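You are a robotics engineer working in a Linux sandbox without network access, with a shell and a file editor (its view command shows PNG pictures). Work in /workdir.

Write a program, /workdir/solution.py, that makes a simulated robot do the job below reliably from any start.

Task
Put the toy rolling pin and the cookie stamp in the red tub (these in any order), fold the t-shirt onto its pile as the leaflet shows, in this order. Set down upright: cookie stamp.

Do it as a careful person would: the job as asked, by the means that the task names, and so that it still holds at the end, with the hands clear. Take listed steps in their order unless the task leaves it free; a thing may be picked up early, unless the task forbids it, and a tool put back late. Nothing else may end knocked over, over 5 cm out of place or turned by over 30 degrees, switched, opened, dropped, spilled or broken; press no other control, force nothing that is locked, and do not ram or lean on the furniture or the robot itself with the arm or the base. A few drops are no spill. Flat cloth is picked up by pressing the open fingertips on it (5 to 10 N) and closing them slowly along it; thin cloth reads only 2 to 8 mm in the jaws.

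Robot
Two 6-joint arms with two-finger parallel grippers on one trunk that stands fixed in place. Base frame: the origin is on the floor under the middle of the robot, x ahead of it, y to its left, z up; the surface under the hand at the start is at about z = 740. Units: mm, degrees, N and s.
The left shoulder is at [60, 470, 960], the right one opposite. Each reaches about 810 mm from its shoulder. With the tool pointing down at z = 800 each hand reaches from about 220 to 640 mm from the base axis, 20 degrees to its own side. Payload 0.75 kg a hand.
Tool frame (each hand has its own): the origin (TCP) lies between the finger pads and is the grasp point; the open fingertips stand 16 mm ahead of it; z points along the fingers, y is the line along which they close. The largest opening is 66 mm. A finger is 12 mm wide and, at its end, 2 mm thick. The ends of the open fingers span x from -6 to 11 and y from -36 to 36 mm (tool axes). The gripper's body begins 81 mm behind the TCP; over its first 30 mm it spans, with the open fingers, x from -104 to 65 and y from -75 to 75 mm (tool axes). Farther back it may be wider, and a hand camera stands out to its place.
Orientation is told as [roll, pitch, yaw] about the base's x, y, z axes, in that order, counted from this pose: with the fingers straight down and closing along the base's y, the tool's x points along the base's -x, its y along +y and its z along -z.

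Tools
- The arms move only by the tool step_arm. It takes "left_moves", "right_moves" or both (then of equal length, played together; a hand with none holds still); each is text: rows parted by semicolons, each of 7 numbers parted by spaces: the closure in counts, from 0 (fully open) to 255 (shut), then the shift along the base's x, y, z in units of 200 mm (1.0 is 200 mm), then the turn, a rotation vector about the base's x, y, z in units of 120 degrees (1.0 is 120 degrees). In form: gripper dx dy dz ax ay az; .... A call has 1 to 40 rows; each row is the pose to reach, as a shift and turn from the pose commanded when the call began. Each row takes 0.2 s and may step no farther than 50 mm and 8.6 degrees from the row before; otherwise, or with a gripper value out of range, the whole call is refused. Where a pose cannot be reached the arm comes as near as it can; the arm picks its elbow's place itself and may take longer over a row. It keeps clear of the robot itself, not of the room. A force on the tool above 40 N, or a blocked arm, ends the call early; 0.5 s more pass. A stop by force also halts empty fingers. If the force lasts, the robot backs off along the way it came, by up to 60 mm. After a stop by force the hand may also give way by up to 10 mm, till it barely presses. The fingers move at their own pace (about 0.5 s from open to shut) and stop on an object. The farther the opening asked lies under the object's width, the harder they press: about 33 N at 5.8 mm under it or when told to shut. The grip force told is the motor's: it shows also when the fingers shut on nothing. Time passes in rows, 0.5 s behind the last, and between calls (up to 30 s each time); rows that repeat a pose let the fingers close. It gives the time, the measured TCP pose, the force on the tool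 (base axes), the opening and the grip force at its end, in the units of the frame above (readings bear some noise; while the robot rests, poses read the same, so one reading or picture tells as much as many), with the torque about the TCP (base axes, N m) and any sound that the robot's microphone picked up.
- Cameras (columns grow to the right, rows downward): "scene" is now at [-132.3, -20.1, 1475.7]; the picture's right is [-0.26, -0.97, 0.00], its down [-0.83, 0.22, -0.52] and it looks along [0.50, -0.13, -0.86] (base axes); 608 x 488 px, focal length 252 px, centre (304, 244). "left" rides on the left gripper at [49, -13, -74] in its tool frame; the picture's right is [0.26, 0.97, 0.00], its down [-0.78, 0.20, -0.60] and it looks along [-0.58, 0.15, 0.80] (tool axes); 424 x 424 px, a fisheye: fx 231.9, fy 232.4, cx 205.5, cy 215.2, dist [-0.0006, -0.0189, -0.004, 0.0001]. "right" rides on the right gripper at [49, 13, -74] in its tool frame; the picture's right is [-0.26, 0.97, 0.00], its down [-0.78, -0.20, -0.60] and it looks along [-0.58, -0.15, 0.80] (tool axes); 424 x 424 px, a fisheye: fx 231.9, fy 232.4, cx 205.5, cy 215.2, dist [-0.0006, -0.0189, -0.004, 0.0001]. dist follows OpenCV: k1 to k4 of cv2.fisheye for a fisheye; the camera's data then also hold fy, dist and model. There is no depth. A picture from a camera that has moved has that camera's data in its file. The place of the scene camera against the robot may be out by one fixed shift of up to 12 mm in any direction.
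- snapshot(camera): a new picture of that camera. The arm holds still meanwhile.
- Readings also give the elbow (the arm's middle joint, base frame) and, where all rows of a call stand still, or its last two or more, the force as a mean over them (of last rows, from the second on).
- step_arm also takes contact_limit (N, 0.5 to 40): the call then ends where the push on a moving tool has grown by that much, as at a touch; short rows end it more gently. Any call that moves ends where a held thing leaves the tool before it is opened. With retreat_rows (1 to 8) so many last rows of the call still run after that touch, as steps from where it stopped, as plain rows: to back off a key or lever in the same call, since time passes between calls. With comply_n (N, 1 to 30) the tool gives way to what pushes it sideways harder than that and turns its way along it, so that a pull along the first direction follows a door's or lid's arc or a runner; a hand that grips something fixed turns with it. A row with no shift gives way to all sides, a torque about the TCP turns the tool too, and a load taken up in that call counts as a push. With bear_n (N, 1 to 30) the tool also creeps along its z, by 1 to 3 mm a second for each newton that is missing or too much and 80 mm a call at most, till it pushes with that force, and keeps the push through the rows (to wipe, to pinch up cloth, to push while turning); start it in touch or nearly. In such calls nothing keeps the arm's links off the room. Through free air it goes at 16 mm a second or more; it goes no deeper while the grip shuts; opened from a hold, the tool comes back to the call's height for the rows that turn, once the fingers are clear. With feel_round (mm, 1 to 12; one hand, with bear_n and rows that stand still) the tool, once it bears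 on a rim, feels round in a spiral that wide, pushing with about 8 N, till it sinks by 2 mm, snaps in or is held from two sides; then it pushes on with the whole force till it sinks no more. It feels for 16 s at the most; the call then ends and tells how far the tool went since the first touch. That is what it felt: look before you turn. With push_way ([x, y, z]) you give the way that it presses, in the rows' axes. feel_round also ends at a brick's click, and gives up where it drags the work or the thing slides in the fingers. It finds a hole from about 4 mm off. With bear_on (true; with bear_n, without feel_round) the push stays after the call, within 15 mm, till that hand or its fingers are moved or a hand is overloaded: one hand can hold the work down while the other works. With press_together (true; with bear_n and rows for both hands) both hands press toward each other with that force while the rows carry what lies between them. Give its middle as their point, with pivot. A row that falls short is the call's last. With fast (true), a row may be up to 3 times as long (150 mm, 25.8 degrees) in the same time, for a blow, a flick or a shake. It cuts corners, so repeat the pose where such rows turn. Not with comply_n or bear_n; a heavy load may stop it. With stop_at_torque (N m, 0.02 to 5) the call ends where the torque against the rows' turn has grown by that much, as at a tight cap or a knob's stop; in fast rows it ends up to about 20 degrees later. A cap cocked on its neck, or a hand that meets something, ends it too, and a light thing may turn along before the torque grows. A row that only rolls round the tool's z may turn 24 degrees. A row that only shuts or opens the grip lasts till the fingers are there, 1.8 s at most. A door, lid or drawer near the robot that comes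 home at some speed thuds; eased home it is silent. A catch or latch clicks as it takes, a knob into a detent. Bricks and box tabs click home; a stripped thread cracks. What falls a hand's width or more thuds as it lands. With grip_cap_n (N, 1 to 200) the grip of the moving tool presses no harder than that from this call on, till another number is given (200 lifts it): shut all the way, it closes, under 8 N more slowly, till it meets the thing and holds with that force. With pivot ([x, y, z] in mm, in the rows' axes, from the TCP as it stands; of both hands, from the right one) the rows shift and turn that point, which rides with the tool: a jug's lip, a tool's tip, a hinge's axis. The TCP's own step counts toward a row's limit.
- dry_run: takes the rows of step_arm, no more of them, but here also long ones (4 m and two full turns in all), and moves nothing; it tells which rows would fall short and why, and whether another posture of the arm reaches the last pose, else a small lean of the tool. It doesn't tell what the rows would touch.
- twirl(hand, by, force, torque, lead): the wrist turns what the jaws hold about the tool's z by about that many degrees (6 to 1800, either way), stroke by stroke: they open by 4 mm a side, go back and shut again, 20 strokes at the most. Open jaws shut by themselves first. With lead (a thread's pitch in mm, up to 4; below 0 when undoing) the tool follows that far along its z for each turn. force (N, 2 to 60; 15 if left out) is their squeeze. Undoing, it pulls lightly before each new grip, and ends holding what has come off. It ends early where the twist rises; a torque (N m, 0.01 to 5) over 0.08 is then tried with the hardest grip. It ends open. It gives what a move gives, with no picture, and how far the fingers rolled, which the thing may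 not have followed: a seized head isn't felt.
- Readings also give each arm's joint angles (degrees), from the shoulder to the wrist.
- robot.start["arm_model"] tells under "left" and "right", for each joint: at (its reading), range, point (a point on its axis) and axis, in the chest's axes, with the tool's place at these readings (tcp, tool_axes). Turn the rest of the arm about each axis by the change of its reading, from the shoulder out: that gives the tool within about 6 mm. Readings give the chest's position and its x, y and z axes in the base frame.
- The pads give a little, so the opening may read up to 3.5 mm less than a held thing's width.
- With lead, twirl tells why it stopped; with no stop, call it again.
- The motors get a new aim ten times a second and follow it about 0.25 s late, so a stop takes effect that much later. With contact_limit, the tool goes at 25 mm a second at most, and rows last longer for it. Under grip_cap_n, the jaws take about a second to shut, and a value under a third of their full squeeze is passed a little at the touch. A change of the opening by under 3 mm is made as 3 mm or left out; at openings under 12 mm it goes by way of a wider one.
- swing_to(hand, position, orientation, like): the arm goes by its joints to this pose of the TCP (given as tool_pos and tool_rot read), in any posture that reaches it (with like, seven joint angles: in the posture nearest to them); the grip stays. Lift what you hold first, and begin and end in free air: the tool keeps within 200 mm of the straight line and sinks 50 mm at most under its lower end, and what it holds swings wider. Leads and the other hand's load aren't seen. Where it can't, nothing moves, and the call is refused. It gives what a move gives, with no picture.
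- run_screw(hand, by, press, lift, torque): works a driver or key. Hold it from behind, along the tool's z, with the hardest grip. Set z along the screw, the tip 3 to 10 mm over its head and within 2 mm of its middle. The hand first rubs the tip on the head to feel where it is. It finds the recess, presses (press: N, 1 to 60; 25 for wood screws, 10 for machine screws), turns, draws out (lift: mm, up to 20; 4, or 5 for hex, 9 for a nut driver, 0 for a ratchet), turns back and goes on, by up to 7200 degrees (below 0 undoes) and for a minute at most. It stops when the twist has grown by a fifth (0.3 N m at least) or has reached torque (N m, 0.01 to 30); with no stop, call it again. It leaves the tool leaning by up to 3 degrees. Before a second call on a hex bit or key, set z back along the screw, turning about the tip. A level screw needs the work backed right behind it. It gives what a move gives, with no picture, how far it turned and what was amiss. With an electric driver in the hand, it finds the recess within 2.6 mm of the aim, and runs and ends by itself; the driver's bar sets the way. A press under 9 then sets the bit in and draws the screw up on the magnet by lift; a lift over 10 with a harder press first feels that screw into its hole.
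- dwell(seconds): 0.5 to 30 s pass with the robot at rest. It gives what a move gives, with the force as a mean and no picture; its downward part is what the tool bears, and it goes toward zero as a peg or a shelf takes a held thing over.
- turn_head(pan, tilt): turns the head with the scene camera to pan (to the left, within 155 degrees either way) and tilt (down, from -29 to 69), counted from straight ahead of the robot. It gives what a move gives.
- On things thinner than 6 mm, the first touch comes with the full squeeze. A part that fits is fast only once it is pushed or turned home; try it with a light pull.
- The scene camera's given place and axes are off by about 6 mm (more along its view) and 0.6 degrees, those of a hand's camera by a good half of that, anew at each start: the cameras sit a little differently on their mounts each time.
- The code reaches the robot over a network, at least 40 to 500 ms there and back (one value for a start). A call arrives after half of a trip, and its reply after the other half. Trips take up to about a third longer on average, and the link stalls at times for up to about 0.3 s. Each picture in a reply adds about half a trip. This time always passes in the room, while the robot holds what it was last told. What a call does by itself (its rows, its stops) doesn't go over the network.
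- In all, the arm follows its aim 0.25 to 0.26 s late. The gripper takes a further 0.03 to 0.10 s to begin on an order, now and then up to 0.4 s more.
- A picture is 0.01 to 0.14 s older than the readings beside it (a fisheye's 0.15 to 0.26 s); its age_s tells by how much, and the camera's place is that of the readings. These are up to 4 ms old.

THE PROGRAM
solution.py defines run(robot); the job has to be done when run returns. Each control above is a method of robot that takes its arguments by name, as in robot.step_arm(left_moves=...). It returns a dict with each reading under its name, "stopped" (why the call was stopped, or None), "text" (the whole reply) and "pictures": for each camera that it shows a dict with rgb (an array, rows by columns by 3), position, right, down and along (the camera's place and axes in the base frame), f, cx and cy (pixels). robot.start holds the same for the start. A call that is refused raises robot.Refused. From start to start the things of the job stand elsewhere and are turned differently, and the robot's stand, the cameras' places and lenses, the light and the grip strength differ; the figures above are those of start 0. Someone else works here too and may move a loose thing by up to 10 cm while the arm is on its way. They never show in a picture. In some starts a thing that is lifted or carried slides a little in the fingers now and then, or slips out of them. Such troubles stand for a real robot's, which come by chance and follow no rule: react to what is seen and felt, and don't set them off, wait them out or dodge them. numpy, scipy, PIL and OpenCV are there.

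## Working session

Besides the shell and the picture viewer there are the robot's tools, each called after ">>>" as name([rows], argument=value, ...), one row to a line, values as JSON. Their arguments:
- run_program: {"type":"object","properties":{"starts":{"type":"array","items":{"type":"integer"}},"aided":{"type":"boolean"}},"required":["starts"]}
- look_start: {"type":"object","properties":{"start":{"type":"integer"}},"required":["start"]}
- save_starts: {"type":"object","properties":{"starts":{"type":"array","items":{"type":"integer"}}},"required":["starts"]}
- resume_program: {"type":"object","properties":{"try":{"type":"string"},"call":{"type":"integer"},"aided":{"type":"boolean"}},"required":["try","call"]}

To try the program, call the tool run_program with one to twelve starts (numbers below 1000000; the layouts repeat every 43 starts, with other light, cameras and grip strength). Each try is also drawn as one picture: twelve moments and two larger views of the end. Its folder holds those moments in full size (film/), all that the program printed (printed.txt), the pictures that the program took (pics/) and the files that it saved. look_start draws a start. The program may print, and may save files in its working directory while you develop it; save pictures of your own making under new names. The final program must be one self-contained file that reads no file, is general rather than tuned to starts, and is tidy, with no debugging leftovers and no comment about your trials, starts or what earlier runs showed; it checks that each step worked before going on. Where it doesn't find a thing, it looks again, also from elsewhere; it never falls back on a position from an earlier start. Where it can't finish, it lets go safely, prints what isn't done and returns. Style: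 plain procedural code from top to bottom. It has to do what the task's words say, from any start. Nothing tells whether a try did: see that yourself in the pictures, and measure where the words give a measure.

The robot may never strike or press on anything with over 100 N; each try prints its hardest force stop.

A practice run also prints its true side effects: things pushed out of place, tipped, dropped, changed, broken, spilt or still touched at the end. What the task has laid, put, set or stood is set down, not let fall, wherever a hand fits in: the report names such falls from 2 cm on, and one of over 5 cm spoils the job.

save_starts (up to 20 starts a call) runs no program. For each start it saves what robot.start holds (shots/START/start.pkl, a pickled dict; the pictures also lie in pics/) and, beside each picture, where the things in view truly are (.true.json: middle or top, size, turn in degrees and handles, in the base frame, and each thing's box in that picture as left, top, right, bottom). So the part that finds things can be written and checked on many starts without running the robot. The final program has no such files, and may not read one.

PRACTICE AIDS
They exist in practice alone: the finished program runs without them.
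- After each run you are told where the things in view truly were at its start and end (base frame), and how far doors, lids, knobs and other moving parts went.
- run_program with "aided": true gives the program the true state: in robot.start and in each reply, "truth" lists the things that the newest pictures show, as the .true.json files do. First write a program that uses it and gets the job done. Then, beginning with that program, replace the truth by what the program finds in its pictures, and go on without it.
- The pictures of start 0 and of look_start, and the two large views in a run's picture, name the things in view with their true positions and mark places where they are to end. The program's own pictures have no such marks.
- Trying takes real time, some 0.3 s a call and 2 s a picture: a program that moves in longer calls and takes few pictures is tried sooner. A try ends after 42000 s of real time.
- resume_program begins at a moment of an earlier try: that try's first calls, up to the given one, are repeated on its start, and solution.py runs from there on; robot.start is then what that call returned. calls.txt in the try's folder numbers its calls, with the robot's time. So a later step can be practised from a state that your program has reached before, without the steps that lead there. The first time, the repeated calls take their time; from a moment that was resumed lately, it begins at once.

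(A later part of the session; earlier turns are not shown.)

View /workdir/v/a.png

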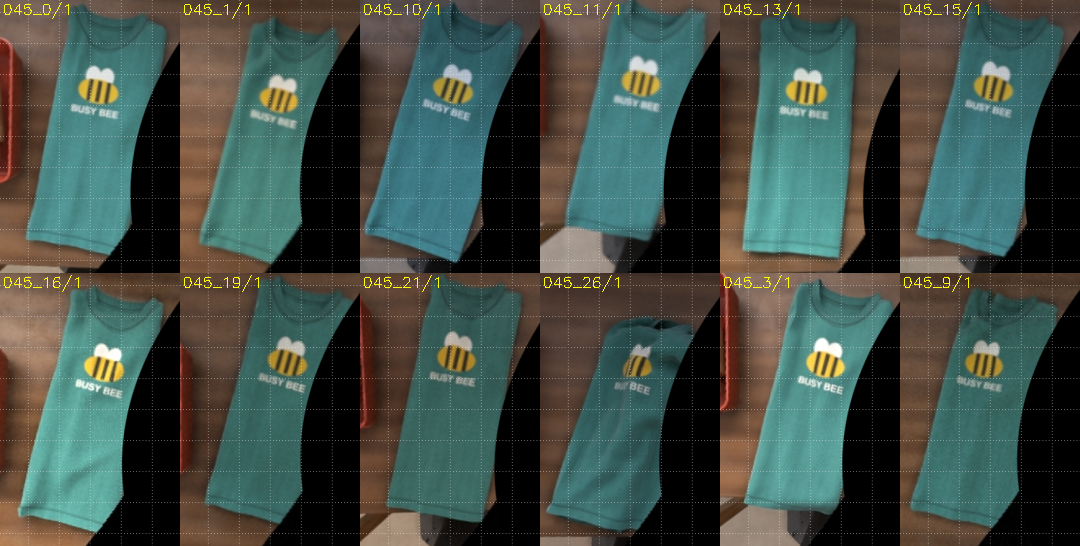

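```bash
cd /workdir; wc -l src/*.py; cat src/a_base.py
```

```text
  255 src/a_base.py
  135 src/b_vision.py
  144 src/c_toys.py
  346 src/d_shirt.py
   11 src/e_run.py
  124 src/z_dev.py
 1015 total
"""Put the rolling pin and the cookie stamp in the red tub, then fold the t-shirt onto its pile.

Lengths are in mm, angles in degrees, forces in N, all in the robot's base frame.
"""
from types import SimpleNamespace

import cv2
import numpy as np
from scipy.spatial.transform import Rotation
from scipy.stats import theilslopes

HANDS = ("left", "right")
SHOULDER = {"left": np.array([60.0, 470, 960]), "right": np.array([60.0, -470, 960])}
PARKED = {"left": (300, 440, 980), "right": (300, -620, 980)}
UPPER_ARM, FOREARM, WRIST_TO_TCP, TCP_TO_TIPS = 306, 300, 200, 16
FINGERS_DOWN = np.diag([-1.0, 1, -1])
UP = np.array([0, 0, 1.0])
OPEN = 66

TABLE = 740
CLOTH = TABLE + 2
PILE_TOP = TABLE + 41
TUB_FLOOR = TABLE + 4
TUB_RIM = TABLE + 45

state = SimpleNamespace()


class Trouble(Exception):
    """A step did not work and cannot be put right."""


# ---------------------------------------------------------------- geometry

def unit(angle):
    return np.array([np.cos(np.radians(angle)), np.sin(np.radians(angle)), 0])


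def heading(vector):
    return np.degrees(np.arctan2(vector[1], vector[0]))


def span(vector):
    """Length of the level part of a vector."""
    return np.hypot(vector[0], vector[1])


def wrap(angle, period=360):
    return (angle + period / 2) % period - period / 2


def at(point, z):
    return np.array([point[0], point[1], z], float)


def turn(rotation_vector):
    return Rotation.from_rotvec(rotation_vector, degrees=True).as_matrix()


def turn_between(first, second):
    return Rotation.from_matrix(second @ first.T).as_rotvec(degrees=True)


def bearing(hand, point):
    return heading(point[:3] - SHOULDER[hand])


def reach(hand, point):
    return span(point[:3] - SHOULDER[hand])


# ---------------------------------------------------------------- arms
# A pose is [x, y, z, yaw, lean x, lean y, opening]: where the fingertips are, how the hand is
# turned about the vertical, which way and how far the fingers point out of it, and the jaws' gap.

def way(point=None, yaw=None, lean=None, opening=None):
    """A waypoint; what is left out stays as it was."""
    pose = np.full(7, np.nan)
    if point is not None:
        pose[:3] = point
    if yaw is not None:
        pose[3] = yaw
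    if lean is not None:
        pose[4:6] = np.broadcast_to(lean, 3)[:2]
    if opening is not None:
        pose[6] = opening
    return pose


def tool_frame(pose):
    axes = turn([pose[5], -pose[4], 0]) @ turn(pose[3] * UP) @ FINGERS_DOWN
    return pose[:3] - TCP_TO_TIPS * axes[:, 2], axes


def read_pose(hand):
    axes = Rotation.from_euler("xyz", state.reply[hand + "_tool_rot"], degrees=True).as_matrix() @ FINGERS_DOWN
    fingers = axes[:, 2]
    lean = np.degrees(np.arccos(np.clip(-fingers[2], -1, 1))) * unit(heading(fingers))
    level = turn([lean[1], -lean[0], 0]).T @ axes @ FINGERS_DOWN
    tips = state.reply[hand + "_tool_pos"] + TCP_TO_TIPS * fingers
    outward = bearing(hand, tips)
    return way(tips, outward + wrap(heading(level[:, 0]) - outward), lean, gap(hand))


def gap(hand):
    return state.reply[hand + "_gripper_width"]


def here(hand):
    """Where the fingertips were last sent."""
    return state.pose[hand][:3].copy()


def slack(hand, pose):
    """How far inside its reach the wrist is at this pose."""
    tilt = np.radians(span(pose[4:6]))
    fingers = np.sin(tilt) * unit(heading(pose[4:6])) - np.cos(tilt) * UP
    wrist = pose[:3] - (WRIST_TO_TCP + TCP_TO_TIPS) * fingers - SHOULDER[hand]
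    stretched = 593 - np.linalg.norm(wrist)
    lowered = 298 - np.hypot(max(span(wrist) - 301, 0), wrist[2] - 54)
    return min(stretched, lowered) if wrist[2] < 92 else stretched


def lean_to_reach(hand, pose):
    """The further outward lean that brings a pose within reach, or nearest to it."""
    outward = unit(bearing(hand, pose))[:2]
    limit = np.clip(55 + 0.4 * (pose[2] - TABLE - 20), 55, 84)
    best, most = 0, -np.inf
    for extra in range(88):
        leaning = pose.copy()
        leaning[4:6] += extra * outward
        if most >= 0 or span(leaning[4:6]) > limit:
            break
        room = slack(hand, leaning)
        if room > most:
            best, most = extra, room
    return best


def arm_angles(hand, pose):
    """Swing, upper arm elevation and elbow bend at this pose, and the wrist's level reach."""
    tcp, axes = tool_frame(pose)
    wrist = tcp - WRIST_TO_TCP * axes[:, 2] - SHOULDER[hand]
    out, length = span(wrist), min(np.linalg.norm(wrist), UPPER_ARM + FOREARM - 0.1)
    upper = np.arctan2(wrist[2], out) + np.arccos((UPPER_ARM**2 + length**2 - FOREARM**2) / (2 * UPPER_ARM * length))
    fore = np.arctan2(wrist[2] - UPPER_ARM * np.sin(upper), out - UPPER_ARM * np.cos(upper))
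    return np.array([heading(wrist), np.degrees(upper), np.degrees(upper - fore)]), out


def aim(hand, pose, drag):
    """The tool frame to ask for so that the soft joints settle at this pose.

    drag tells for each big joint, from -1 to 1, which way it last moved against its friction.
    """
    tcp, axes = tool_frame(pose)
    (swing, upper, _), out = arm_angles(hand, pose)
    load = out / 500
    lead = np.array([0, 1.5 * load, -0.35]) + drag * np.array([0.15, 0.55 + 0.65 * load, 0.45])
    shoulder, hinge = SHOULDER[hand], unit(swing - 90)
    elbow = shoulder + UPPER_ARM * (np.cos(np.radians(upper)) * unit(swing) + np.sin(np.radians(upper)) * UP)
    for pivot, rotation in ((elbow, -lead[2] * hinge), (shoulder, lead[1] * hinge), (shoulder, lead[0] * UP)):
        tcp, axes = pivot + turn(rotation) @ (tcp - pivot), turn(rotation) @ axes
    return tcp, axes


def resync(hand):
    """Take the hand's reading as its pose, as after a stop."""
    state.pose[hand][:6] = read_pose(hand)[:6]
    state.sent[hand] = aim(hand, state.pose[hand], state.drag[hand] / 2)


def row_text(frames):
    """step_arm rows that lead from the first (tcp, axes, opening) through the others."""
    start, start_axes, _ = frames[0]
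    rows = []
    for tcp, axes, opening in frames[1:]:
        numbers = np.r_[(tcp - start) / 200, turn_between(start_axes, axes) / 120]
        rows.append(" ".join([str(round(255 * (1 - opening / OPEN)))] + [f"{n:.5f}" for n in numbers]))
    return ";".join(rows)


def play(poses, touching, pressing):
    """Send one list of poses a hand, in step; false if the arms were stopped on the way."""
    frames = {hand: [(*state.sent[hand], 0)] for hand in poses}
    for together in zip(*poses.values()):
        steps = {}
        for hand, pose in zip(poses, together):
            if not pressing:
                moved = arm_angles(hand, pose)[0] - arm_angles(hand, state.pose[hand])[0]
                state.drag[hand] = np.clip(state.drag[hand] + moved / 0.3, -1, 1)
            state.pose[hand] = pose.copy()
            tcp, axes = aim(hand, pose, state.drag[hand])
            steps[hand] = tcp - frames[hand][-1][0], turn_between(frames[hand][-1][1], axes)
        parts = 1 + int(max(max(np.linalg.norm(d) / 49.5, np.linalg.norm(r) / 8.5) for d, r in steps.values()))
        for hand, (shift, rotation) in steps.items():
            for _ in range(parts):
                tcp, axes, _ = frames[hand][-1]
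                frames[hand].append((tcp + shift / parts, turn(rotation / parts) @ axes, state.pose[hand][6]))
    for first in range(0, len(next(iter(frames.values()))) - 1, 40):
        moves = {hand + "_moves": row_text(frames[hand][first:first + 41]) for hand in poses}
        state.reply = state.robot.step_arm(**moves)
        if state.reply["stopped"] or "out of reach" in state.reply["text"]:
            for hand in poses:
                resync(hand)
            return False
    for hand in poses:
        tcp, axes, _ = frames[hand][-1]
        state.sent[hand] = tcp + (0 if touching or pressing else read_pose(hand)[:3] - here(hand)), axes
    return True


def move(ways, step=40, touching=False, pressing=False):
    """Lead the hands through their waypoints together, leaning outward where reach calls for it.

    In free air the error that is left is made up for in the next move; touching and pressing
    moves keep theirs, since it is what pushes.
    """
    legs, fine = len(next(iter(ways.values()))), 12
    ticks = np.arange(legs * fine + 1)
    tracks, cost = {}, np.full(legs * fine, 1e-6)
    for hand, waypoints in ways.items():
        keys = [state.pose[hand]]
        for waypoint in waypoints:
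            keys.append(np.where(np.isnan(waypoint), keys[-1], waypoint))
        track = np.stack([np.interp(ticks, ticks[::fine], column) for column in np.transpose(keys)], 1)
        needed = np.array([0] + [lean_to_reach(hand, pose) for pose in track[1:]], float)
        gone = np.r_[0, np.cumsum(np.linalg.norm(np.diff(track[:, :3], axis=0), axis=1))]
        eased = np.max(needed - 0.3 * np.abs(gone[:, None] - gone), 1)
        eased = np.minimum(eased, np.minimum(0.6 * gone, needed[-1] + 0.6 * (gone[-1] - gone)))
        for pose, extra in zip(track, np.maximum(needed, eased)):
            pose[4:6] += extra * unit(bearing(hand, pose))[:2]
        frames = [tool_frame(pose) for pose in track]
        for i, ((tcp, axes), (next_tcp, next_axes)) in enumerate(zip(frames, frames[1:])):
            cost[i] = max(cost[i], np.linalg.norm(next_tcp - tcp) / step, np.linalg.norm(turn_between(axes, next_axes)) / 8)
        tracks[hand] = track
    stops = []
    for leg in range(legs):
        spent = np.r_[0, np.cumsum(cost[leg * fine:(leg + 1) * fine])]
        rows = max(1, int(np.ceil(spent[-1] - 0.02)))
        stops += list(leg * fine + np.interp(np.arange(1, rows + 1) / rows * spent[-1], spent, ticks[:fine + 1]))
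    poses = {hand: np.stack([np.interp(stops, ticks, column) for column in track.T], 1) for hand, track in tracks.items()}
    return play(poses, touching, pressing)


def go(hand, point=None, yaw=None, lean=None, opening=None, **how):
    return move({hand: [way(point, yaw, lean, opening)]}, **how)


def park(*hands):
    """Raise the hands and take them out of the head camera's view of the table."""
    away = [hand for hand in hands if np.linalg.norm(here(hand) - PARKED[hand]) > 1]
    if away:
        move({hand: [way(at(here(hand), max(here(hand)[2], TABLE + 130))), way(PARKED[hand], 0, 0)] for hand in away}, step=48)
```

```bash
cd /workdir; cat src/d_shirt.py
```

```text
# ---------------------------------------------------------------- cloth

# The hands' way as they lay the strip down: to the right, height, and what each mm of further width adds to these.
TO_AND_FRO = ((3, 362, 2, 0), (18, 300, 2, 0), (188, 140, 1, 1), (138, 115, 0.85, 0.8), (92, 75, 0.55, 0.5), (43, 40, 0.25, 0.2), (0, 18, 0, 0))
P = dict(wider=(-7, 2), width=151, tol=9, gain=0.8, hv=74, sh=(357, 76), sy=22, inset=42, taut=5, fast=45, drop=16, mid=10, back=82, far=0, leans=(25, 20), leans2=(30, 29))


def trace_shirt(camera, z):
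    """The outline of the largest teal patch on the table, and those of the print in it."""
    middle, half, grain = at((450, -200), z), 400, 1.5
    patch = (plan_view(camera, tealness(camera), middle, half, grain) > 0.5).astype(np.uint8)
    contours, family = cv2.findContours(patch, cv2.RETR_CCOMP, cv2.CHAIN_APPROX_NONE)
    if not contours:
        return None
    areas = [cv2.contourArea(contour) * grain**2 for contour in contours]
    largest = np.argmax(areas)
    chosen = [largest] + [i for i, parent in enumerate(family[0, :, 3]) if parent == largest and areas[i] > 300]
    outlines = [middle + state.bias + grain * np.c_[contours[i][:, 0, ::-1] - half, np.zeros(len(contours[i]))] for i in chosen]
    return SimpleNamespace(outlines=outlines, points=outlines[0], fit=areas[largest] / 25000)


def shirt_outlines(z):
    return search("t-shirt", lambda camera: trace_shirt(camera, z)).outlines


def edge(points, along, outward, start, end):
    """Middle and heading of the outline's outward side between two shares of its length."""
    length, out = points @ along, points @ outward
    share = (length - length.min()) / np.ptp(length)
    stretch = (share > start) & (share < end)
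    side = stretch & (out > (out[stretch].min() + out[stretch].max()) / 2)
    slope = np.polyfit(length[side], out[side], 1)[0]
    return points[side].mean(0), heading(along + slope * outward)


def flat_shirt(camera, origin, guess, yaw, shift, twist, radius):
    """Where the spread shirt's point origin lies, and which way its collar points."""
    shape = [SHIRT[0] - at(origin, 0)]
    found = match(camera, tealness(camera), shape, at(guess - state.bias, CLOTH + 1), yaw, shift, twist, radius)
    found.place = at(found.place + state.bias, CLOTH)
    found.outlines = [found.place + shape[0] @ turn(found.yaw * UP).T]
    found.point = lambda u, v: found.place + (u - origin[0]) * unit(found.yaw) + (v - origin[1]) * unit(found.yaw + 90)
    return found


def find_flat_shirt():
    return search("t-shirt", lambda camera: flat_shirt(camera, (200, 0), at((500, -150), 0), 0, 250, 45, 300))


def outward_side(hand, point, yaw):
    """Of the two level directions square to the jaws' travel, the one away from the shoulder."""
    outward = bearing(hand, point)
    return unit(outward + wrap(yaw - outward, 180))


def grip_pose(hand, point, yaw, opening, most_lean, least_lean=0):
    """A pose with both fingertips flat on the cloth, turned from yaw only as far as reach needs."""
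    to_outward = wrap(bearing(hand, point) - yaw, 180)
    for share in np.linspace(0, 1, 21):
        angle = yaw + share * to_outward
        for lean in range(least_lean, (most_lean if share < 1 else 44) + 1):
            pose = way(at(point, TABLE - 10), angle, lean * outward_side(hand, point, angle), opening)
            if slack(hand, pose) >= 0:
                break
        if slack(hand, pose) >= 0:
            break
    pose[2] = point[2] + 8 * np.sin(np.radians(lean))
    return pose


def hover(grips, outlines):
    """Bring the fingers just over their places and shift these to where the cloth is seen from there; gives the shift."""
    move({hand: [pose + np.r_[height * UP, 0, 0, 0, 0] for height in (80, 28 + span(pose[4:6]))]
          for hand, pose in grips.items()}, step=45)
    shifts, weights = [np.zeros(3)], [0.01]
    for hand, pose in grips.items():
        camera, point = look(hand), at(pose, max(outlines[0][0, 2], CLOTH + 3))
        shape = [(outline - point) * (1, 1, 0) for outline in outlines]
        shape[0] = np.vstack([shape[0], shape[0] + (CLOTH + 3 - point[2]) * UP]) if point[2] > CLOTH + 5 else shape[0]
        seen = match(camera, tealness(camera), shape, point, 0, 30, 8, 95 if len(shape) == 1 else 135, blur=5)
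        shifts.append(seen.place - point)
        weights.append(max(seen.fit - 0.5, 0))
    shift = np.average(shifts, 0, weights)
    for pose in grips.values():
        pose[:3] += shift
    return shift


def press(grips, force):
    """Lower the fingers onto the cloth; gives the points to aim at so that they press with that force."""
    move({hand: [way(pose[:3] + 14 * UP), way(pose[:3] - 5 * UP)] for hand, pose in grips.items()}, step=10, touching=True)
    return {hand: here(hand) - UP * np.clip((force - state.reply[hand + "_wrist_force"][2]) / 0.7, -3, 12) for hand in grips}


def pinch(grips, nudges, thickness=2.7, force=9):
    """Pinch the cloth through all its plies; a hand that catches too few tries again, shifted by its nudge."""
    empty = dict(grips)
    for attempt, enough in enumerate((thickness, 0.9 * thickness, 1.4)):
        low = press(empty, force + 2 * attempt)
        closing = ((0, 1), (1.2, 0.75), (0, 0.5), (1.2, 0.25), (0, 0), (-1.2, 0), (-2.4, 0), (-3.6, 0))
        if not move({hand: [way(low[hand] - deeper * UP, opening=share * pose[6]) for deeper, share in closing]
                     for hand, pose in empty.items()}, step=12, pressing=True):
            move({hand: [way(opening=0), way(), way()] for hand in empty}, pressing=True)
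        empty = {hand: pose for hand, pose in empty.items() if gap(hand) < enough}
        if not empty:
            return
        for hand, pose in empty.items():
            pose += np.r_[nudges[hand], 0, 0, 0, 4]
        move({hand: [way(opening=pose[6]), way(), way(at(here(hand), pose[2] + 20)), way(pose[:3] + 20 * UP)]
              for hand, pose in empty.items()}, step=20)
    raise Trouble("the t-shirt could not be pinched")


def carry(ways, step):
    move(ways, step)
    if state.reply["stopped"] or min(gap(hand) for hand in ways) < 1:
        raise Trouble("the t-shirt did not stay in the fingers")


def let_go(away, opening=26):
    """Open the jaws and draw the fingers out of the cloth, each hand toward its own side."""
    ways = {}
    for hand, side in away.items():
        point = here(hand)
        inward = np.clip(0.15 * (reach(hand, point) - 400), -20, 40) * unit(bearing(hand, point) + 180)
        ways[hand] = [way(opening=opening), way(point + 0.5 * UP), way(point + 12 * side + 12 * UP),
                      way(point + 20 * side + 48 * UP), way(point + 20 * side + inward + 115 * UP)]
    move(ways, step=25, touching=True)


def slide_within_reach(shirt):
    """Slide the spread shirt leftward under the fingertips if the left hand could not hold its hem well."""
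    fold = shirt.point(22, P["hv"])
    shift = np.array([-np.clip(fold[0] - 292, 0, 31), -68 - fold[1], 0])
    if shift[1] < 15:
        return shirt
    spot = shirt.point(36, 122)
    grips = {"left": grip_pose("left", spot, bearing("left", spot), 40, 42)}
    state.bias += 0.6 * hover(grips, shirt.outlines)
    low, pose = press(grips, 7)["left"], grips["left"]
    move({"left": [way(low), way(low - 4 * UP + 1.1 * shift, pose[3] - 0.12 * shift[1], 0.6 * at(pose[4:6], 0))]}, step=14, pressing=True)
    return find_flat_shirt()


def held_widths():
    """The strip's width at each of the hands that hold its left edge, or None if it is not in view."""
    hem, line = here("left"), here("right") - here("left")
    seen = trace_shirt(look("scene"), CLOTH + 8)
    if seen is None:
        return None
    along, leftward = ((seen.points - hem) @ unit(heading(line) + angle) for angle in (0, 90))
    stations = [station for station in range(20, 280, 15) if np.any(np.abs(along - station) < 4)]
    if len(stations) < 12:
        return None
    cuts = [leftward[np.abs(along - station) < 4] for station in stations]
    slope, right = theilslopes([cut.min() for cut in cuts], stations, method="joint")[:2]
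    left = np.median([cut.max() for cut in cuts[6:]])
    note("held", left, left - right, left - right - slope * span(line), "r", [cut.min() for cut in cuts[::3]], "l", [cut.max() for cut in cuts[::3]])
    return left - right - slope * np.array([0, span(line)])


def laying_place(near, half, tub):
    """Middle and heading for the strip's left edge: as far to the left as the tub and the right hand's reach allow."""
    places = []
    for yaw in range(0, -15, -2):
        slope, far = np.tan(np.radians(yaw)), near + 2 * half * unit(yaw)[0]
        by_reach = SHOULDER["right"][1] + np.sqrt(730**2 - (far - SHOULDER["right"][0]) ** 2) - slope * (far - near)
        by_tub = tub.place[1] - 104 - slope * (tub.place[0] - 105 - near)
        places.append((at((near, min(by_reach, by_tub)), CLOTH) + half * unit(yaw), yaw))
    return max(places, key=lambda place: place[0][1])


def fold_sides_in(shirt, front, tub):
    """Lift the shirt by one fold line and lay it down to and fro, so that both sides turn to its back."""
    grips = {"left": grip_pose("left", shirt.point(20, P["hv"]), shirt.yaw, 40, 25)}
    state.bias += 0.6 * hover(grips, shirt.outlines)
    pinch(grips, {"left": 6 * unit(shirt.yaw)})
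    hem, shoulder = at(grips["left"], CLOTH), shirt.point(*P["sh"])
    pull = np.clip(1.4 * (reach("right", shoulder) - 650), 0, max(hem[0] - 280, 0)) * unit(heading(hem - shoulder))
    clear = 25 * unit(bearing("left", hem + pull))
    carry({"left": [way(hem + pull + 14 * UP, lean=clear)]}, step=20)
    shirt = flat_shirt(look("scene"), (337, -60), shirt.point(337, -60) + pull, shirt.yaw, 50, 20, 200)
    grips["right"] = grip_pose("right", shirt.point(*P["sh"]), shirt.yaw + P["sy"], 40, 36)
    state.bias += 0.6 * hover({"right": grips["right"]}, shirt.outlines)
    pinch({"right": grips["right"]}, {"right": -9 * unit(shirt.yaw)})

    hem, shoulder = read_pose("left")[:3], grips["right"][:3]
    half, first_yaw = span(shoulder - hem) / 2 + 1, heading(shoulder - hem)
    start = (hem + shoulder) / 2
    end, last_yaw = laying_place(max(front - 30, 310), half, tub)

    def line(middle, yaw, out, height, left_lean):
        """Both hands' poses, each so far to the right of a line and so high over it."""
        ends = at(middle, CLOTH) + np.outer((-half, half), unit(yaw)) + np.outer(out, unit(yaw - 90)) + np.outer(height, UP)
        centre, taut = ends.mean(0), half * (ends[1] - ends[0]) / np.linalg.norm(ends[1] - ends[0])
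        turned = heading(taut) - first_yaw
        return way(centre - taut, grips["left"][3] + turned, left_lean), way(centre + taut, grips["right"][3] + turned, 0)

    lift = [line(start, first_yaw, out, height, clear) for out, height in ((0, 40), (30, 160), (40, 290))]
    wider = np.array(P["wider"], float)
    for attempt in range(3):
        lay = [line(end, last_yaw, out + more_out * wider, height + more_up * wider, 25 * unit(-70))
               for out, height, more_out, more_up in TO_AND_FRO]
        for lines in lift + lay[:1], lay[1:]:
            carry(dict(zip(HANDS, zip(*lines))), step=26)
        widths = held_widths()
        if widths is None or np.abs(widths - P["width"]).max() < P["tol"] + 3 * attempt:
            break
        lift, wider = lay[-2:0:-1], np.clip(wider + P["gain"] * (P["width"] - widths), -25, 45)
    let_go({hand: unit(last_yaw + 90) for hand in HANDS})


def measure_folded(z):
    """Axis, width and ends of the folded shirt, whose top is at about that height."""
    outlines = shirt_outlines(z)
    outline = outlines[0]
    (left, left_yaw), (right, right_yaw) = (edge(outline, unit(0), unit(side), 0.2, 0.8) for side in (90, -90))
    yaw, middle = (left_yaw + right_yaw) / 2, at((left + right) / 2, CLOTH + 2)
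    along = (outline - middle) @ unit(yaw)
    note("folded", yaw, (left - right) @ unit(yaw + 90), np.ptp(along), middle, len(outlines))
    return SimpleNamespace(outlines=outlines, yaw=yaw, width=(left - right) @ unit(yaw + 90), length=np.ptp(along),
                           near=middle + along.min() * unit(yaw), far=middle + along.max() * unit(yaw))


def across(centre, yaw, half, leans, opening=None):
    """Poses for both hands on a line across the shirt, leaning toward each other."""
    return [way(centre + side * half * unit(yaw + 90) + 8 * np.sin(np.radians(lean)) * UP, yaw - 90, -side * lean * unit(yaw + 90), opening)
            for side, lean in zip((1, -1), leans)]


def laying_lines(pile, half):
    """The hands' way down onto the pile, kept within the left hand's reach, and how far that bends it."""
    lines, bent = [], 0
    for out, height in (185 + P["far"], 205), (180 + P["far"], 180), (110, 125), (45, 65), (0, P["drop"]):
        centre = at(pile.place + (out - P["back"]) * unit(pile.yaw), PILE_TOP + 2 + height)
        left = centre + half * unit(pile.yaw + 90)
        short = max(reach("left", left) - min(752 + 0.25 * height, 785), 0)
        lines.append(across(centre - short * unit(bearing("left", left)), pile.yaw, half, P["leans2"]))
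        bent = max(bent, short)
    return lines, bent


def fold_onto_pile(strip, pile):
    """Lift the strip by its middle and lay it on the pile, so that the hem comes to lie under the collar.

    The fingers hold the turned-in sides near their inner edges, or these would swing out as they hang.
    """
    along = unit(strip.yaw)
    middle = (strip.near + strip.far) / 2 + P["mid"] * along
    grips = dict(zip(HANDS, across(middle, strip.yaw, max(strip.width / 2 - P["inset"], 35), P["leans"], 44)))
    grips["left"] = grip_pose("left", at(grips["left"], CLOTH + 2), strip.yaw - 90, 44, P["leans"][0] + 1, P["leans"][0])
    pile = SimpleNamespace(place=pile.place + hover(grips, strip.outlines) + 4 * unit(pile.yaw + 90), yaw=pile.yaw)
    pinch(grips, {"left": 5 * unit(strip.yaw + 90), "right": 5 * unit(strip.yaw - 90)}, thickness=5, force=10)
    middle, half = (grips["left"] + grips["right"])[:3] / 2, span(grips["left"] - grips["right"]) / 2 + P["taut"]
    lift = [across(at(middle + out * along, CLOTH + height), strip.yaw, half, leans)
            for out, height, leans in ((0, 40, P["leans"]), (10, 140, P["leans2"]), (-15, 240, P["leans2"]))]
    carry(dict(zip(HANDS, zip(*lift + laying_lines(pile, half)[0]))), step=P["fast"])
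    let_go({hand: -unit(pile.yaw) for hand in HANDS}, opening=30)


# ---------------------------------------------------------------- the pile
# The left hand cannot reach the pile's place, so the pile is pushed to the shirt and afterwards back.

def find_pile(guess=(420, -520), shift=260):
    pile = search("pile", lambda camera: match(camera, yellowness(camera), PILE, at(guess, PILE_TOP - 13), 0, shift, 50, 150))
    pile.place, pile.yaw = pile.place + state.bias, pile.yaw - 2.5
    return pile


def push_pile(pile, goal, facing, most, clearance, lean):
    """Push the pile with the open fingertips at most so far along a smooth curve to the goal.

    facing is the way of the push, counted from the collar's. Gives the pose that the pile should then have.
    """
    normal, twist, chord = pile.yaw + facing, goal.yaw - pile.yaw, goal.place - pile.place
    off = wrap(heading(chord) - normal - twist / 2)
    skew, length = np.clip(off, -8, 8), span(chord)
    shares, pace = np.linspace(0, min(most / length, 1), 5), min(most, length) / 4
    bow = (off - skew) * np.clip(length / 50 - 1, 0, 1)
    bends = np.clip(np.diff(twist * shares + 6 * bow * shares * (1 - shares)), -0.4 * pace, 0.4 * pace)
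    offset = np.clip(220 * bends.mean() / pace + 3 * skew, -28, 28)
    place, side = at(pile.place, TABLE + 8), 102 if facing == 180 else 90

    def fingers(back, height=0):
        point = place - (side + back) * unit(normal) + offset * unit(normal - 90) + height * UP
        return way(point, normal - 180 if facing == 180 else normal, lean * unit(normal), OPEN)

    for room in clearance, clearance + 12:
        move({"right": [fingers(room, height) for height in (130, 45)]}, step=48)
        if move({"right": [fingers(room)]}, step=12, touching=True) and read_pose("right")[2] < place[2] + 7:
            break
    else:
        return pile
    ways = [fingers(0)]
    for bend in bends:
        place, normal = place + pace * unit(normal + 1.5 * skew + bend / 2), normal + bend
        ways.append(fingers(0))
    note("push", facing, "to", place, normal - facing, "off", offset, skew)
    move({"right": ways + [fingers(room), fingers(room + 8, 110)]}, step=15, touching=True)
    return SimpleNamespace(place=at(place, pile.place[2]), yaw=normal - facing)


def steer_pile(pile, goal, facing, clearance, lean, find):
    """Push the pile sideways to the goal in stages, allowing each time for how it strayed before."""
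    strayed, turned = np.zeros(3), 0
    for stage in range(7):
        note("steer", pile.place, pile.yaw, goal.place, goal.yaw, strayed, turned)
        remaining = (goal.place[1] - pile.place[1]) * np.sign(facing)
        if remaining < 10:
            break
        target = SimpleNamespace(place=goal.place - strayed * (1, 0, 0), yaw=goal.yaw - turned)
        most = min(0.6 * remaining, 110) if remaining > 60 else remaining - 2
        expected = push_pile(pile, target, facing, most, clearance if stage == 0 else max(clearance, 28), lean)
        pile = find(expected)
        strayed = 0.4 * strayed + 0.5 * np.clip(pile.place - expected.place, -15, 15)
        turned = 0.4 * turned + 0.5 * np.clip(pile.yaw - expected.yaw, -7, 7)
    return pile


def fetch_pile(pile, strip):
    """Bring the pile beside the strip, turned so that both hands reach all over it."""
    beside = strip.outlines[0][np.abs(strip.outlines[0][:, 0] - 405) < 50]
    goal = SimpleNamespace(place=at((376, beside[:, 1].min() - 112), pile.place[2]), yaw=17)
    for _ in range(3):
        pile = steer_pile(pile, goal, 90, 15, 15, lambda expected: find_pile(expected.place, 100))
        note("bent", laying_lines(pile, 40)[1])
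        if laying_lines(pile, 40)[1] < 18 or pile.place[0] < goal.place[0] + 10:
            break
        pile = find_pile(push_pile(pile, goal, 180, pile.place[0] - goal.place[0], 25, 15).place, 100)
    if laying_lines(pile, 40)[1] > 40:
        raise Trouble("the pile could not be brought within reach of both hands")
    return pile


def return_pile(pile, home):
    """Push the pile back to its place, following it by the outline of the shirt on top."""
    top = PILE_TOP + 14
    shape = [(shirt_outlines(top)[0] - pile.place) * (1, 1, 0) @ turn(pile.yaw * UP)]

    def find(expected):
        found = search("pile", lambda camera: match(camera, tealness(camera), shape, at(expected.place - state.bias, top), expected.yaw, 90, 40, 150))
        return SimpleNamespace(place=at(found.place + state.bias, home.place[2]), yaw=found.yaw)

    pile = steer_pile(pile, home, -90, 38, 30, find)
    if span(home.place - pile.place) > 40 or abs(home.yaw - pile.yaw) > 22:
        raise Trouble("the pile is not back in its place")
```

```bash
cd /workdir; cat src/b_vision.py src/c_toys.py src/e_run.py
```

```text
# ---------------------------------------------------------------- seeing
# A shape is a list of point sets about a thing's own origin: convex solids, or a flat outline and its holes.

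def lathe(*rings):
    """Convex solid about the z axis through these (radius, z) rings."""
    return np.array([radius * unit(angle) + z * UP for radius, z in rings for angle in range(0, 360, 20)])


def rounded_box(length, width, radius, z):
    corners = [np.sign(unit(angle)) * (length / 2 - radius, width / 2 - radius, 0) + radius * unit(angle)
               for angle in np.arange(7.5, 360, 15)]
    return np.array(corners) + z * UP


def mirrored(*half):
    """Flat outline that is symmetric about its x axis."""
    return [np.array([(x, y, 0) for x, y in half] + [(x, -y, 0) for x, y in half[::-1]], float)]


ONTO_SIDE = turn([0, 90, 0]).T
TUB = [np.vstack([rounded_box(210, 115, 20, 0), rounded_box(196, 101, 16, TABLE - TUB_RIM)])]
PIN = [lathe((16, -47), (16, 47)) @ ONTO_SIDE, lathe((8, -80), (8, 80)) @ ONTO_SIDE]
STAMP = [lathe((25, -31), (25, -22), (17, -4)), lathe((8, -4), (8, 10)), lathe((8, 8), (13.5, 14), (13.5, 24), (8, 31))]
SHIRT = mirrored((0, 150), (240, 150), (222, 187), (307, 230), (400, 52), (385, 0))
PILE = mirrored((-98, 20), (-93, 72), (-78, 87), (64, 88), (78, 74), (84, 58), (94, 50))
# Cross-sections of a finger in the tool's frame, a little too large: z, least x, most x, thickness.
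FINGER = ((20, -9, 13, 5), (0, -13, 17, 12), (-20, -17, 21, 22), (-40, -22, 28, 38), (-55, -28, 34, 52), (-70, -34, 38, 58))


def channels(camera):
    return cv2.split(cv2.GaussianBlur(camera["rgb"].astype(np.float32), (0, 0), 0.6))


def redness(camera):
    red, green, blue = channels(camera)
    return np.clip(red - 2 * green + blue, 25, 80)


def paleness(camera):
    """High on the toys' light wood."""
    red, green, blue = channels(camera)
    return np.clip(green - blue - 0.35 * np.abs(red - green) + 0.1 * green, 0, 80)


def yellowness(camera):
    red, green, blue = channels(camera)
    return np.clip((np.minimum(red, green) - blue - 0.5 * np.abs(red - green)) / (green + 20), 0.15, 0.35)


def tealness(camera):
    """1 on the shirt, -1 on the table and about 0 on the grey robot."""
    red, green, _ = channels(camera)
    return np.clip(10 * (green - red) / (green + red + 20), -1, 1)


def pixels(camera, points):
    offset = points - camera["position"]
    x, y, depth = offset @ camera["right"], offset @ camera["down"], offset @ camera["along"]
    off_axis = np.hypot(x, y) + 1e-9
    angle = np.arctan2(off_axis, depth)
    if camera.get("model") == "fisheye":
        bent = angle * (1 + sum(k * angle ** (2 * i + 2) for i, k in enumerate(camera["dist"])))
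    else:
        bent = np.tan(np.minimum(angle, 1.3))
    scale = np.where(angle < 1.3, bent, 10) / off_axis
    return camera["cx"] + camera["f"] * scale * x, camera["cy"] + camera.get("fy", camera["f"]) * scale * y


def look(name):
    """A new picture; its "clear" mask leaves out the hand's own fingers and the lens's dark rim."""
    camera = dict(state.robot.snapshot(camera=name)["pictures"][name])
    hidden = np.zeros(camera["rgb"].shape[:2], np.uint8)
    if name in HANDS:
        tcp, axes = tool_frame(read_pose(name))
        for side in -1, 1:
            sections = [[(x, side * (gap(name) / 2 + y), z) for x in (back, front) for y in (-3, thick)]
                        for z, back, front, thick in FINGER]
            for section, following in zip(sections, sections[1:]):
                corners = np.stack(pixels(camera, tcp + np.array(section + following) @ axes.T), 1)
                cv2.fillConvexPoly(hidden, cv2.convexHull(corners.astype(np.int32)), 1)
        hidden |= cv2.dilate((cv2.blur(camera["rgb"].max(2), (5, 5)) < 14).astype(np.uint8), np.ones((15, 15)))
    camera["clear"] = np.pad(1.0 - hidden[3:-3, 3:-3], 3).astype(np.float32)
    return camera


def plan_view(camera, image, centre, half, grain):
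    """The image laid onto the level plane through centre; rows run along x, columns along y."""
    offsets = np.arange(-half, half + 1) * grain
    x, y = np.meshgrid(offsets, offsets, indexing="ij")
    column, row = pixels(camera, centre + np.stack([x, y, 0 * x], -1))
    return cv2.remap(image, column.astype(np.float32), row.astype(np.float32), cv2.INTER_LINEAR)


def silhouette(camera, shape, place, yaw, half, grain):
    """The shape as this camera sees it, in the plan view through its place."""
    eye, mask = np.asarray(camera["position"]), np.zeros((2 * half + 1, 2 * half + 1), np.uint8)
    for part in shape:
        points = place + part @ turn(yaw * UP).T
        points = eye + (points - eye) * (place[2] - eye[2]) / (points[:, 2:] - eye[2])
        corners = np.round(8 * ((points - place)[:, 1::-1] / grain + half)).astype(np.int32)
        solid = np.ptp(part[:, 2]) > 1
        cv2.fillPoly(mask, [cv2.convexHull(corners) if solid else corners], int(solid or part is shape[0]), shift=3)
    return mask.astype(np.float32)


def match(camera, image, shape, place, yaw, shift, twist, radius, blur=4):
    """Find the shape's outline among the image's edges, within shift and twist of a guess.

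    Only what is in clear view within radius of the shape's origin counts. Gives the place, the
    yaw and how well the image agrees there, from -1 to 1.
    """
    coarse = np.clip(radius / 40, 2, 6)
    for grain, yaw_step in ((coarse, 2 * np.degrees(coarse / radius)), (coarse / 2.5, 0.4 * np.degrees(coarse / radius))):
        half, room = int(radius / grain), int(np.ceil(shift / grain))
        view = plan_view(camera, image, place, half + room, grain)
        clear = cv2.erode(plan_view(camera, camera["clear"], place, half + room, grain), np.ones((3, 3))) > 0.99
        edges = np.dstack(np.gradient(view)) * clear[..., None]
        disc = np.hypot(*np.mgrid[-half:half + 1, -half:half + 1]) <= half
        closeness = 1 - 0.08 * (np.hypot(*np.mgrid[-room:room + 1, -room:room + 1]) * grain / max(shift, 30)) ** 2
        turns, best = int(twist / yaw_step + 0.5), -np.inf
        for angle in yaw + yaw_step * np.arange(-turns, turns + 1):
            soft = cv2.GaussianBlur(silhouette(camera, shape, place, angle, half, grain), (0, 0), max(blur / grain, 1))
            score = cv2.matchTemplate(edges, np.dstack(np.gradient(soft)) * disc[..., None], cv2.TM_CCORR) * closeness
            if score.max() > best:
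                best, found = score.max(), (np.unravel_index(score.argmax(), score.shape), angle, soft)
        (row, column), yaw, soft = found
        place = place + grain * np.array([row - room, column - room, 0])
        shift, twist = 3 * grain, min(twist, yaw_step)
    window = np.s_[row:row + 2 * half + 1, column:column + 2 * half + 1]
    band = (np.abs(soft - 0.5) < 0.49) & disc
    seen, wanted = view[window][band & clear[window]], soft[band & clear[window]]
    fit = np.corrcoef(seen, wanted)[0, 1] if seen.size > 0.2 * band.sum() and seen.std() > 1e-4 else 0
    return SimpleNamespace(place=place, yaw=yaw, fit=fit)


# ---------------------------------------------------------------- toys
# middle, grip and carry are heights over the toy's foot and the table; spot is its place in the tub.

TOYS = {
    "cookie stamp": SimpleNamespace(shape=STAMP, middle=31, grip=34, carry=56, width=29, radius=70, twist=0, spot=(-64, 16, 0)),
    "rolling pin": SimpleNamespace(shape=PIN, middle=16, grip=7, carry=78, width=31, radius=100, twist=90, spot=(4, -15, 4)),
}
PADS_BEHIND_TIPS = 7
GRIP_LEAN = 13
GOOD_FIT = 0.6


def search(what, finder):
    """What finder makes of the head camera's picture, trying other head poses while it is unsure."""
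    park(*HANDS)
    for pan, tilt in (None, None), (-15, 50), (5, 55), (-35, 55), (-15, 62):
        if pan is not None:
            state.reply = state.robot.turn_head(pan=pan, tilt=tilt)
        found = finder(look("scene"))
        if found is not None and found.fit > GOOD_FIT:
            return found
    raise Trouble(f"the {what} is not to be seen")


def find_tub():
    return search("red tub", lambda camera: match(camera, redness(camera), TUB, at((500, 150), TUB_RIM), 0, 300, 90, 150))


def find_toy(name, tub):
    toy, middle = TOYS[name], at(tub.place - (60, 60, 0), TABLE + TOYS[name].middle)
    return search(name, lambda camera: match(camera, paleness(camera), toy.shape, middle, 0, 240, toy.twist, toy.radius))


def holds(toy):
    return -10 < gap("left") - toy.width < 5


def close_on(toy):
    """Shut the jaws and tell whether the toy is between them."""
    closing = [way(opening=toy.width + 8), way(opening=toy.width - 2), way(opening=0), way()]
    if not move({"left": closing}, touching=True):
        move({"left": closing[2:]}, touching=True)
    return holds(toy)


def pick(toy, found, opening):
    """Look at the toy from close by, grip it and tell whether it is in the jaws."""
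    for _ in range(3):
        outward = bearing("left", found.place)
        yaw = outward + 20 + wrap(found.yaw - outward - 20, 180) if toy.twist else outward
        grip = found.place + (toy.grip - toy.middle) * UP
        over = grip + 50 * UP - 15 * unit(yaw)
        move({"left": [way(at(over, TABLE + 130), yaw, 10 * unit(yaw), opening), way(over)]})
        camera = look("left")
        seen = match(camera, paleness(camera), toy.shape, found.place, found.yaw, 45, toy.twist / 4, toy.radius)
        if seen.fit < GOOD_FIT:
            return False
        moved, found = span(seen.place - found.place), seen
        if moved < 20:
            break
    yaw += wrap(found.yaw - yaw, 180) if toy.twist else 0
    grip = at(found.place + PADS_BEHIND_TIPS * unit(yaw), grip[2])
    if move({"left": [way(grip + 40 * UP, yaw, GRIP_LEAN * unit(yaw)), way(grip)]}, step=20) and close_on(toy):
        return True
    move({"left": [way(opening=opening), way(), way(here("left") + 80 * UP)]})
    return False


def spot_in(tub, toy):
    along, across, yaw = toy.spot
    return at(tub.place + along * unit(tub.yaw) + across * unit(tub.yaw + 90), TUB_FLOOR + toy.middle), tub.yaw + yaw


def set_in_tub(toy, tub):
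    """Carry the held toy to the tub and set it down there; false if that did not work."""
    height = TABLE + toy.carry + toy.grip
    for _ in range(3):
        spot, yaw = spot_in(tub, toy)
        yaw = yaw if toy.twist else bearing("left", spot)
        lifted = way(at(here("left"), height), 0.75 * state.pose["left"][3] + 0.25 * yaw)
        move({"left": [lifted, way(at(spot, height), yaw, GRIP_LEAN * unit(yaw))]}, step=30)
        if not holds(toy):
            return False
        camera = look("left")
        still, moved = (match(camera, redness(camera), TUB, tub.place, tub.yaw, shift, twist, 150) for shift, twist in ((12, 4), (130, 40)))
        if moved.fit < max(still.fit + 0.2, GOOD_FIT) or span(moved.place - tub.place) < 25:
            break
        tub = moved
    spot += PADS_BEHIND_TIPS * unit(yaw)
    for share in 0, 0.2, 0.4:
        low = at(spot + share * (tub.place - spot), TUB_FLOOR + toy.grip - 2)
        arrived = move({"left": [way(at(low, height), yaw, GRIP_LEAN * unit(yaw)), way(low + 12 * UP)]}, step=15)
        arrived = arrived and go("left", low, step=5, touching=True)
        if arrived or not holds(toy):
            break
    arrived = arrived and holds(toy)
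    move({"left": [way(opening=toy.width + 11), way(), way(at(here("left"), TUB_RIM + 50))]}, step=25)
    return arrived


def look_in_tub():
    """The tub as the empty hand sees it, and the toys in it, each marked if it has to be set anew."""
    tub = find_tub()
    for _ in range(3):
        over = at(tub.place - 55 * unit(tub.yaw), TUB_RIM + 60)
        move({"left": [way(over + 50 * UP, tub.yaw, 0, OPEN), way(over)]})
        camera, expected = look("left"), tub
        tub = match(camera, redness(camera), TUB, tub.place, tub.yaw, 130, 30, 150)
        if tub.fit < GOOD_FIT:
            tub = find_tub()
        elif span(tub.place - expected.place) < 35:
            break
    inside = {}
    for name, toy in TOYS.items():
        spot, yaw = spot_in(tub, toy)
        for along in 0, 65, 130:
            seen = match(camera, paleness(camera), toy.shape, spot + along * unit(tub.yaw), yaw, 45, toy.twist / 4, toy.radius)
            if seen.fit > GOOD_FIT or toy.twist:
                break
        seen.astray = abs((seen.place - spot) @ unit(tub.yaw)) > 22
        if toy.twist and seen.astray:
            seen.place[2] += (TUB_RIM - TUB_FLOOR) / 2
        if seen.fit > GOOD_FIT and abs((seen.place - tub.place) @ unit(tub.yaw + 90)) < 45:
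            inside[name] = seen
    if len(inside) == len(TOYS):
        inside["cookie stamp"].astray = False
    return tub, inside


def put_toys_in_tub():
    done = set()
    for _ in range(9):
        tub, inside = look_in_tub()
        done = {name for name in done if name in inside and not inside[name].astray}
        if len(done) == len(TOYS):
            return tub
        name = next(name for name in TOYS if name not in done)
        toy = TOYS[name]
        found, opening = (inside[name], toy.width + 14) if name in inside else (find_toy(name, tub), 58)
        if pick(toy, found, opening) and set_in_tub(toy, tub):
            done.add(name)
    raise Trouble("the toys could not be set in the tub")


# ---------------------------------------------------------------- the job

def begin(robot):
    state.robot, state.reply, state.bias = robot, robot.start, np.zeros(3)
    state.pose = {hand: read_pose(hand) for hand in HANDS}
    state.drag = {hand: np.zeros(3) for hand in HANDS}
    state.sent = {hand: aim(hand, state.pose[hand], 0) for hand in HANDS}


def run(robot):
    begin(robot)
```

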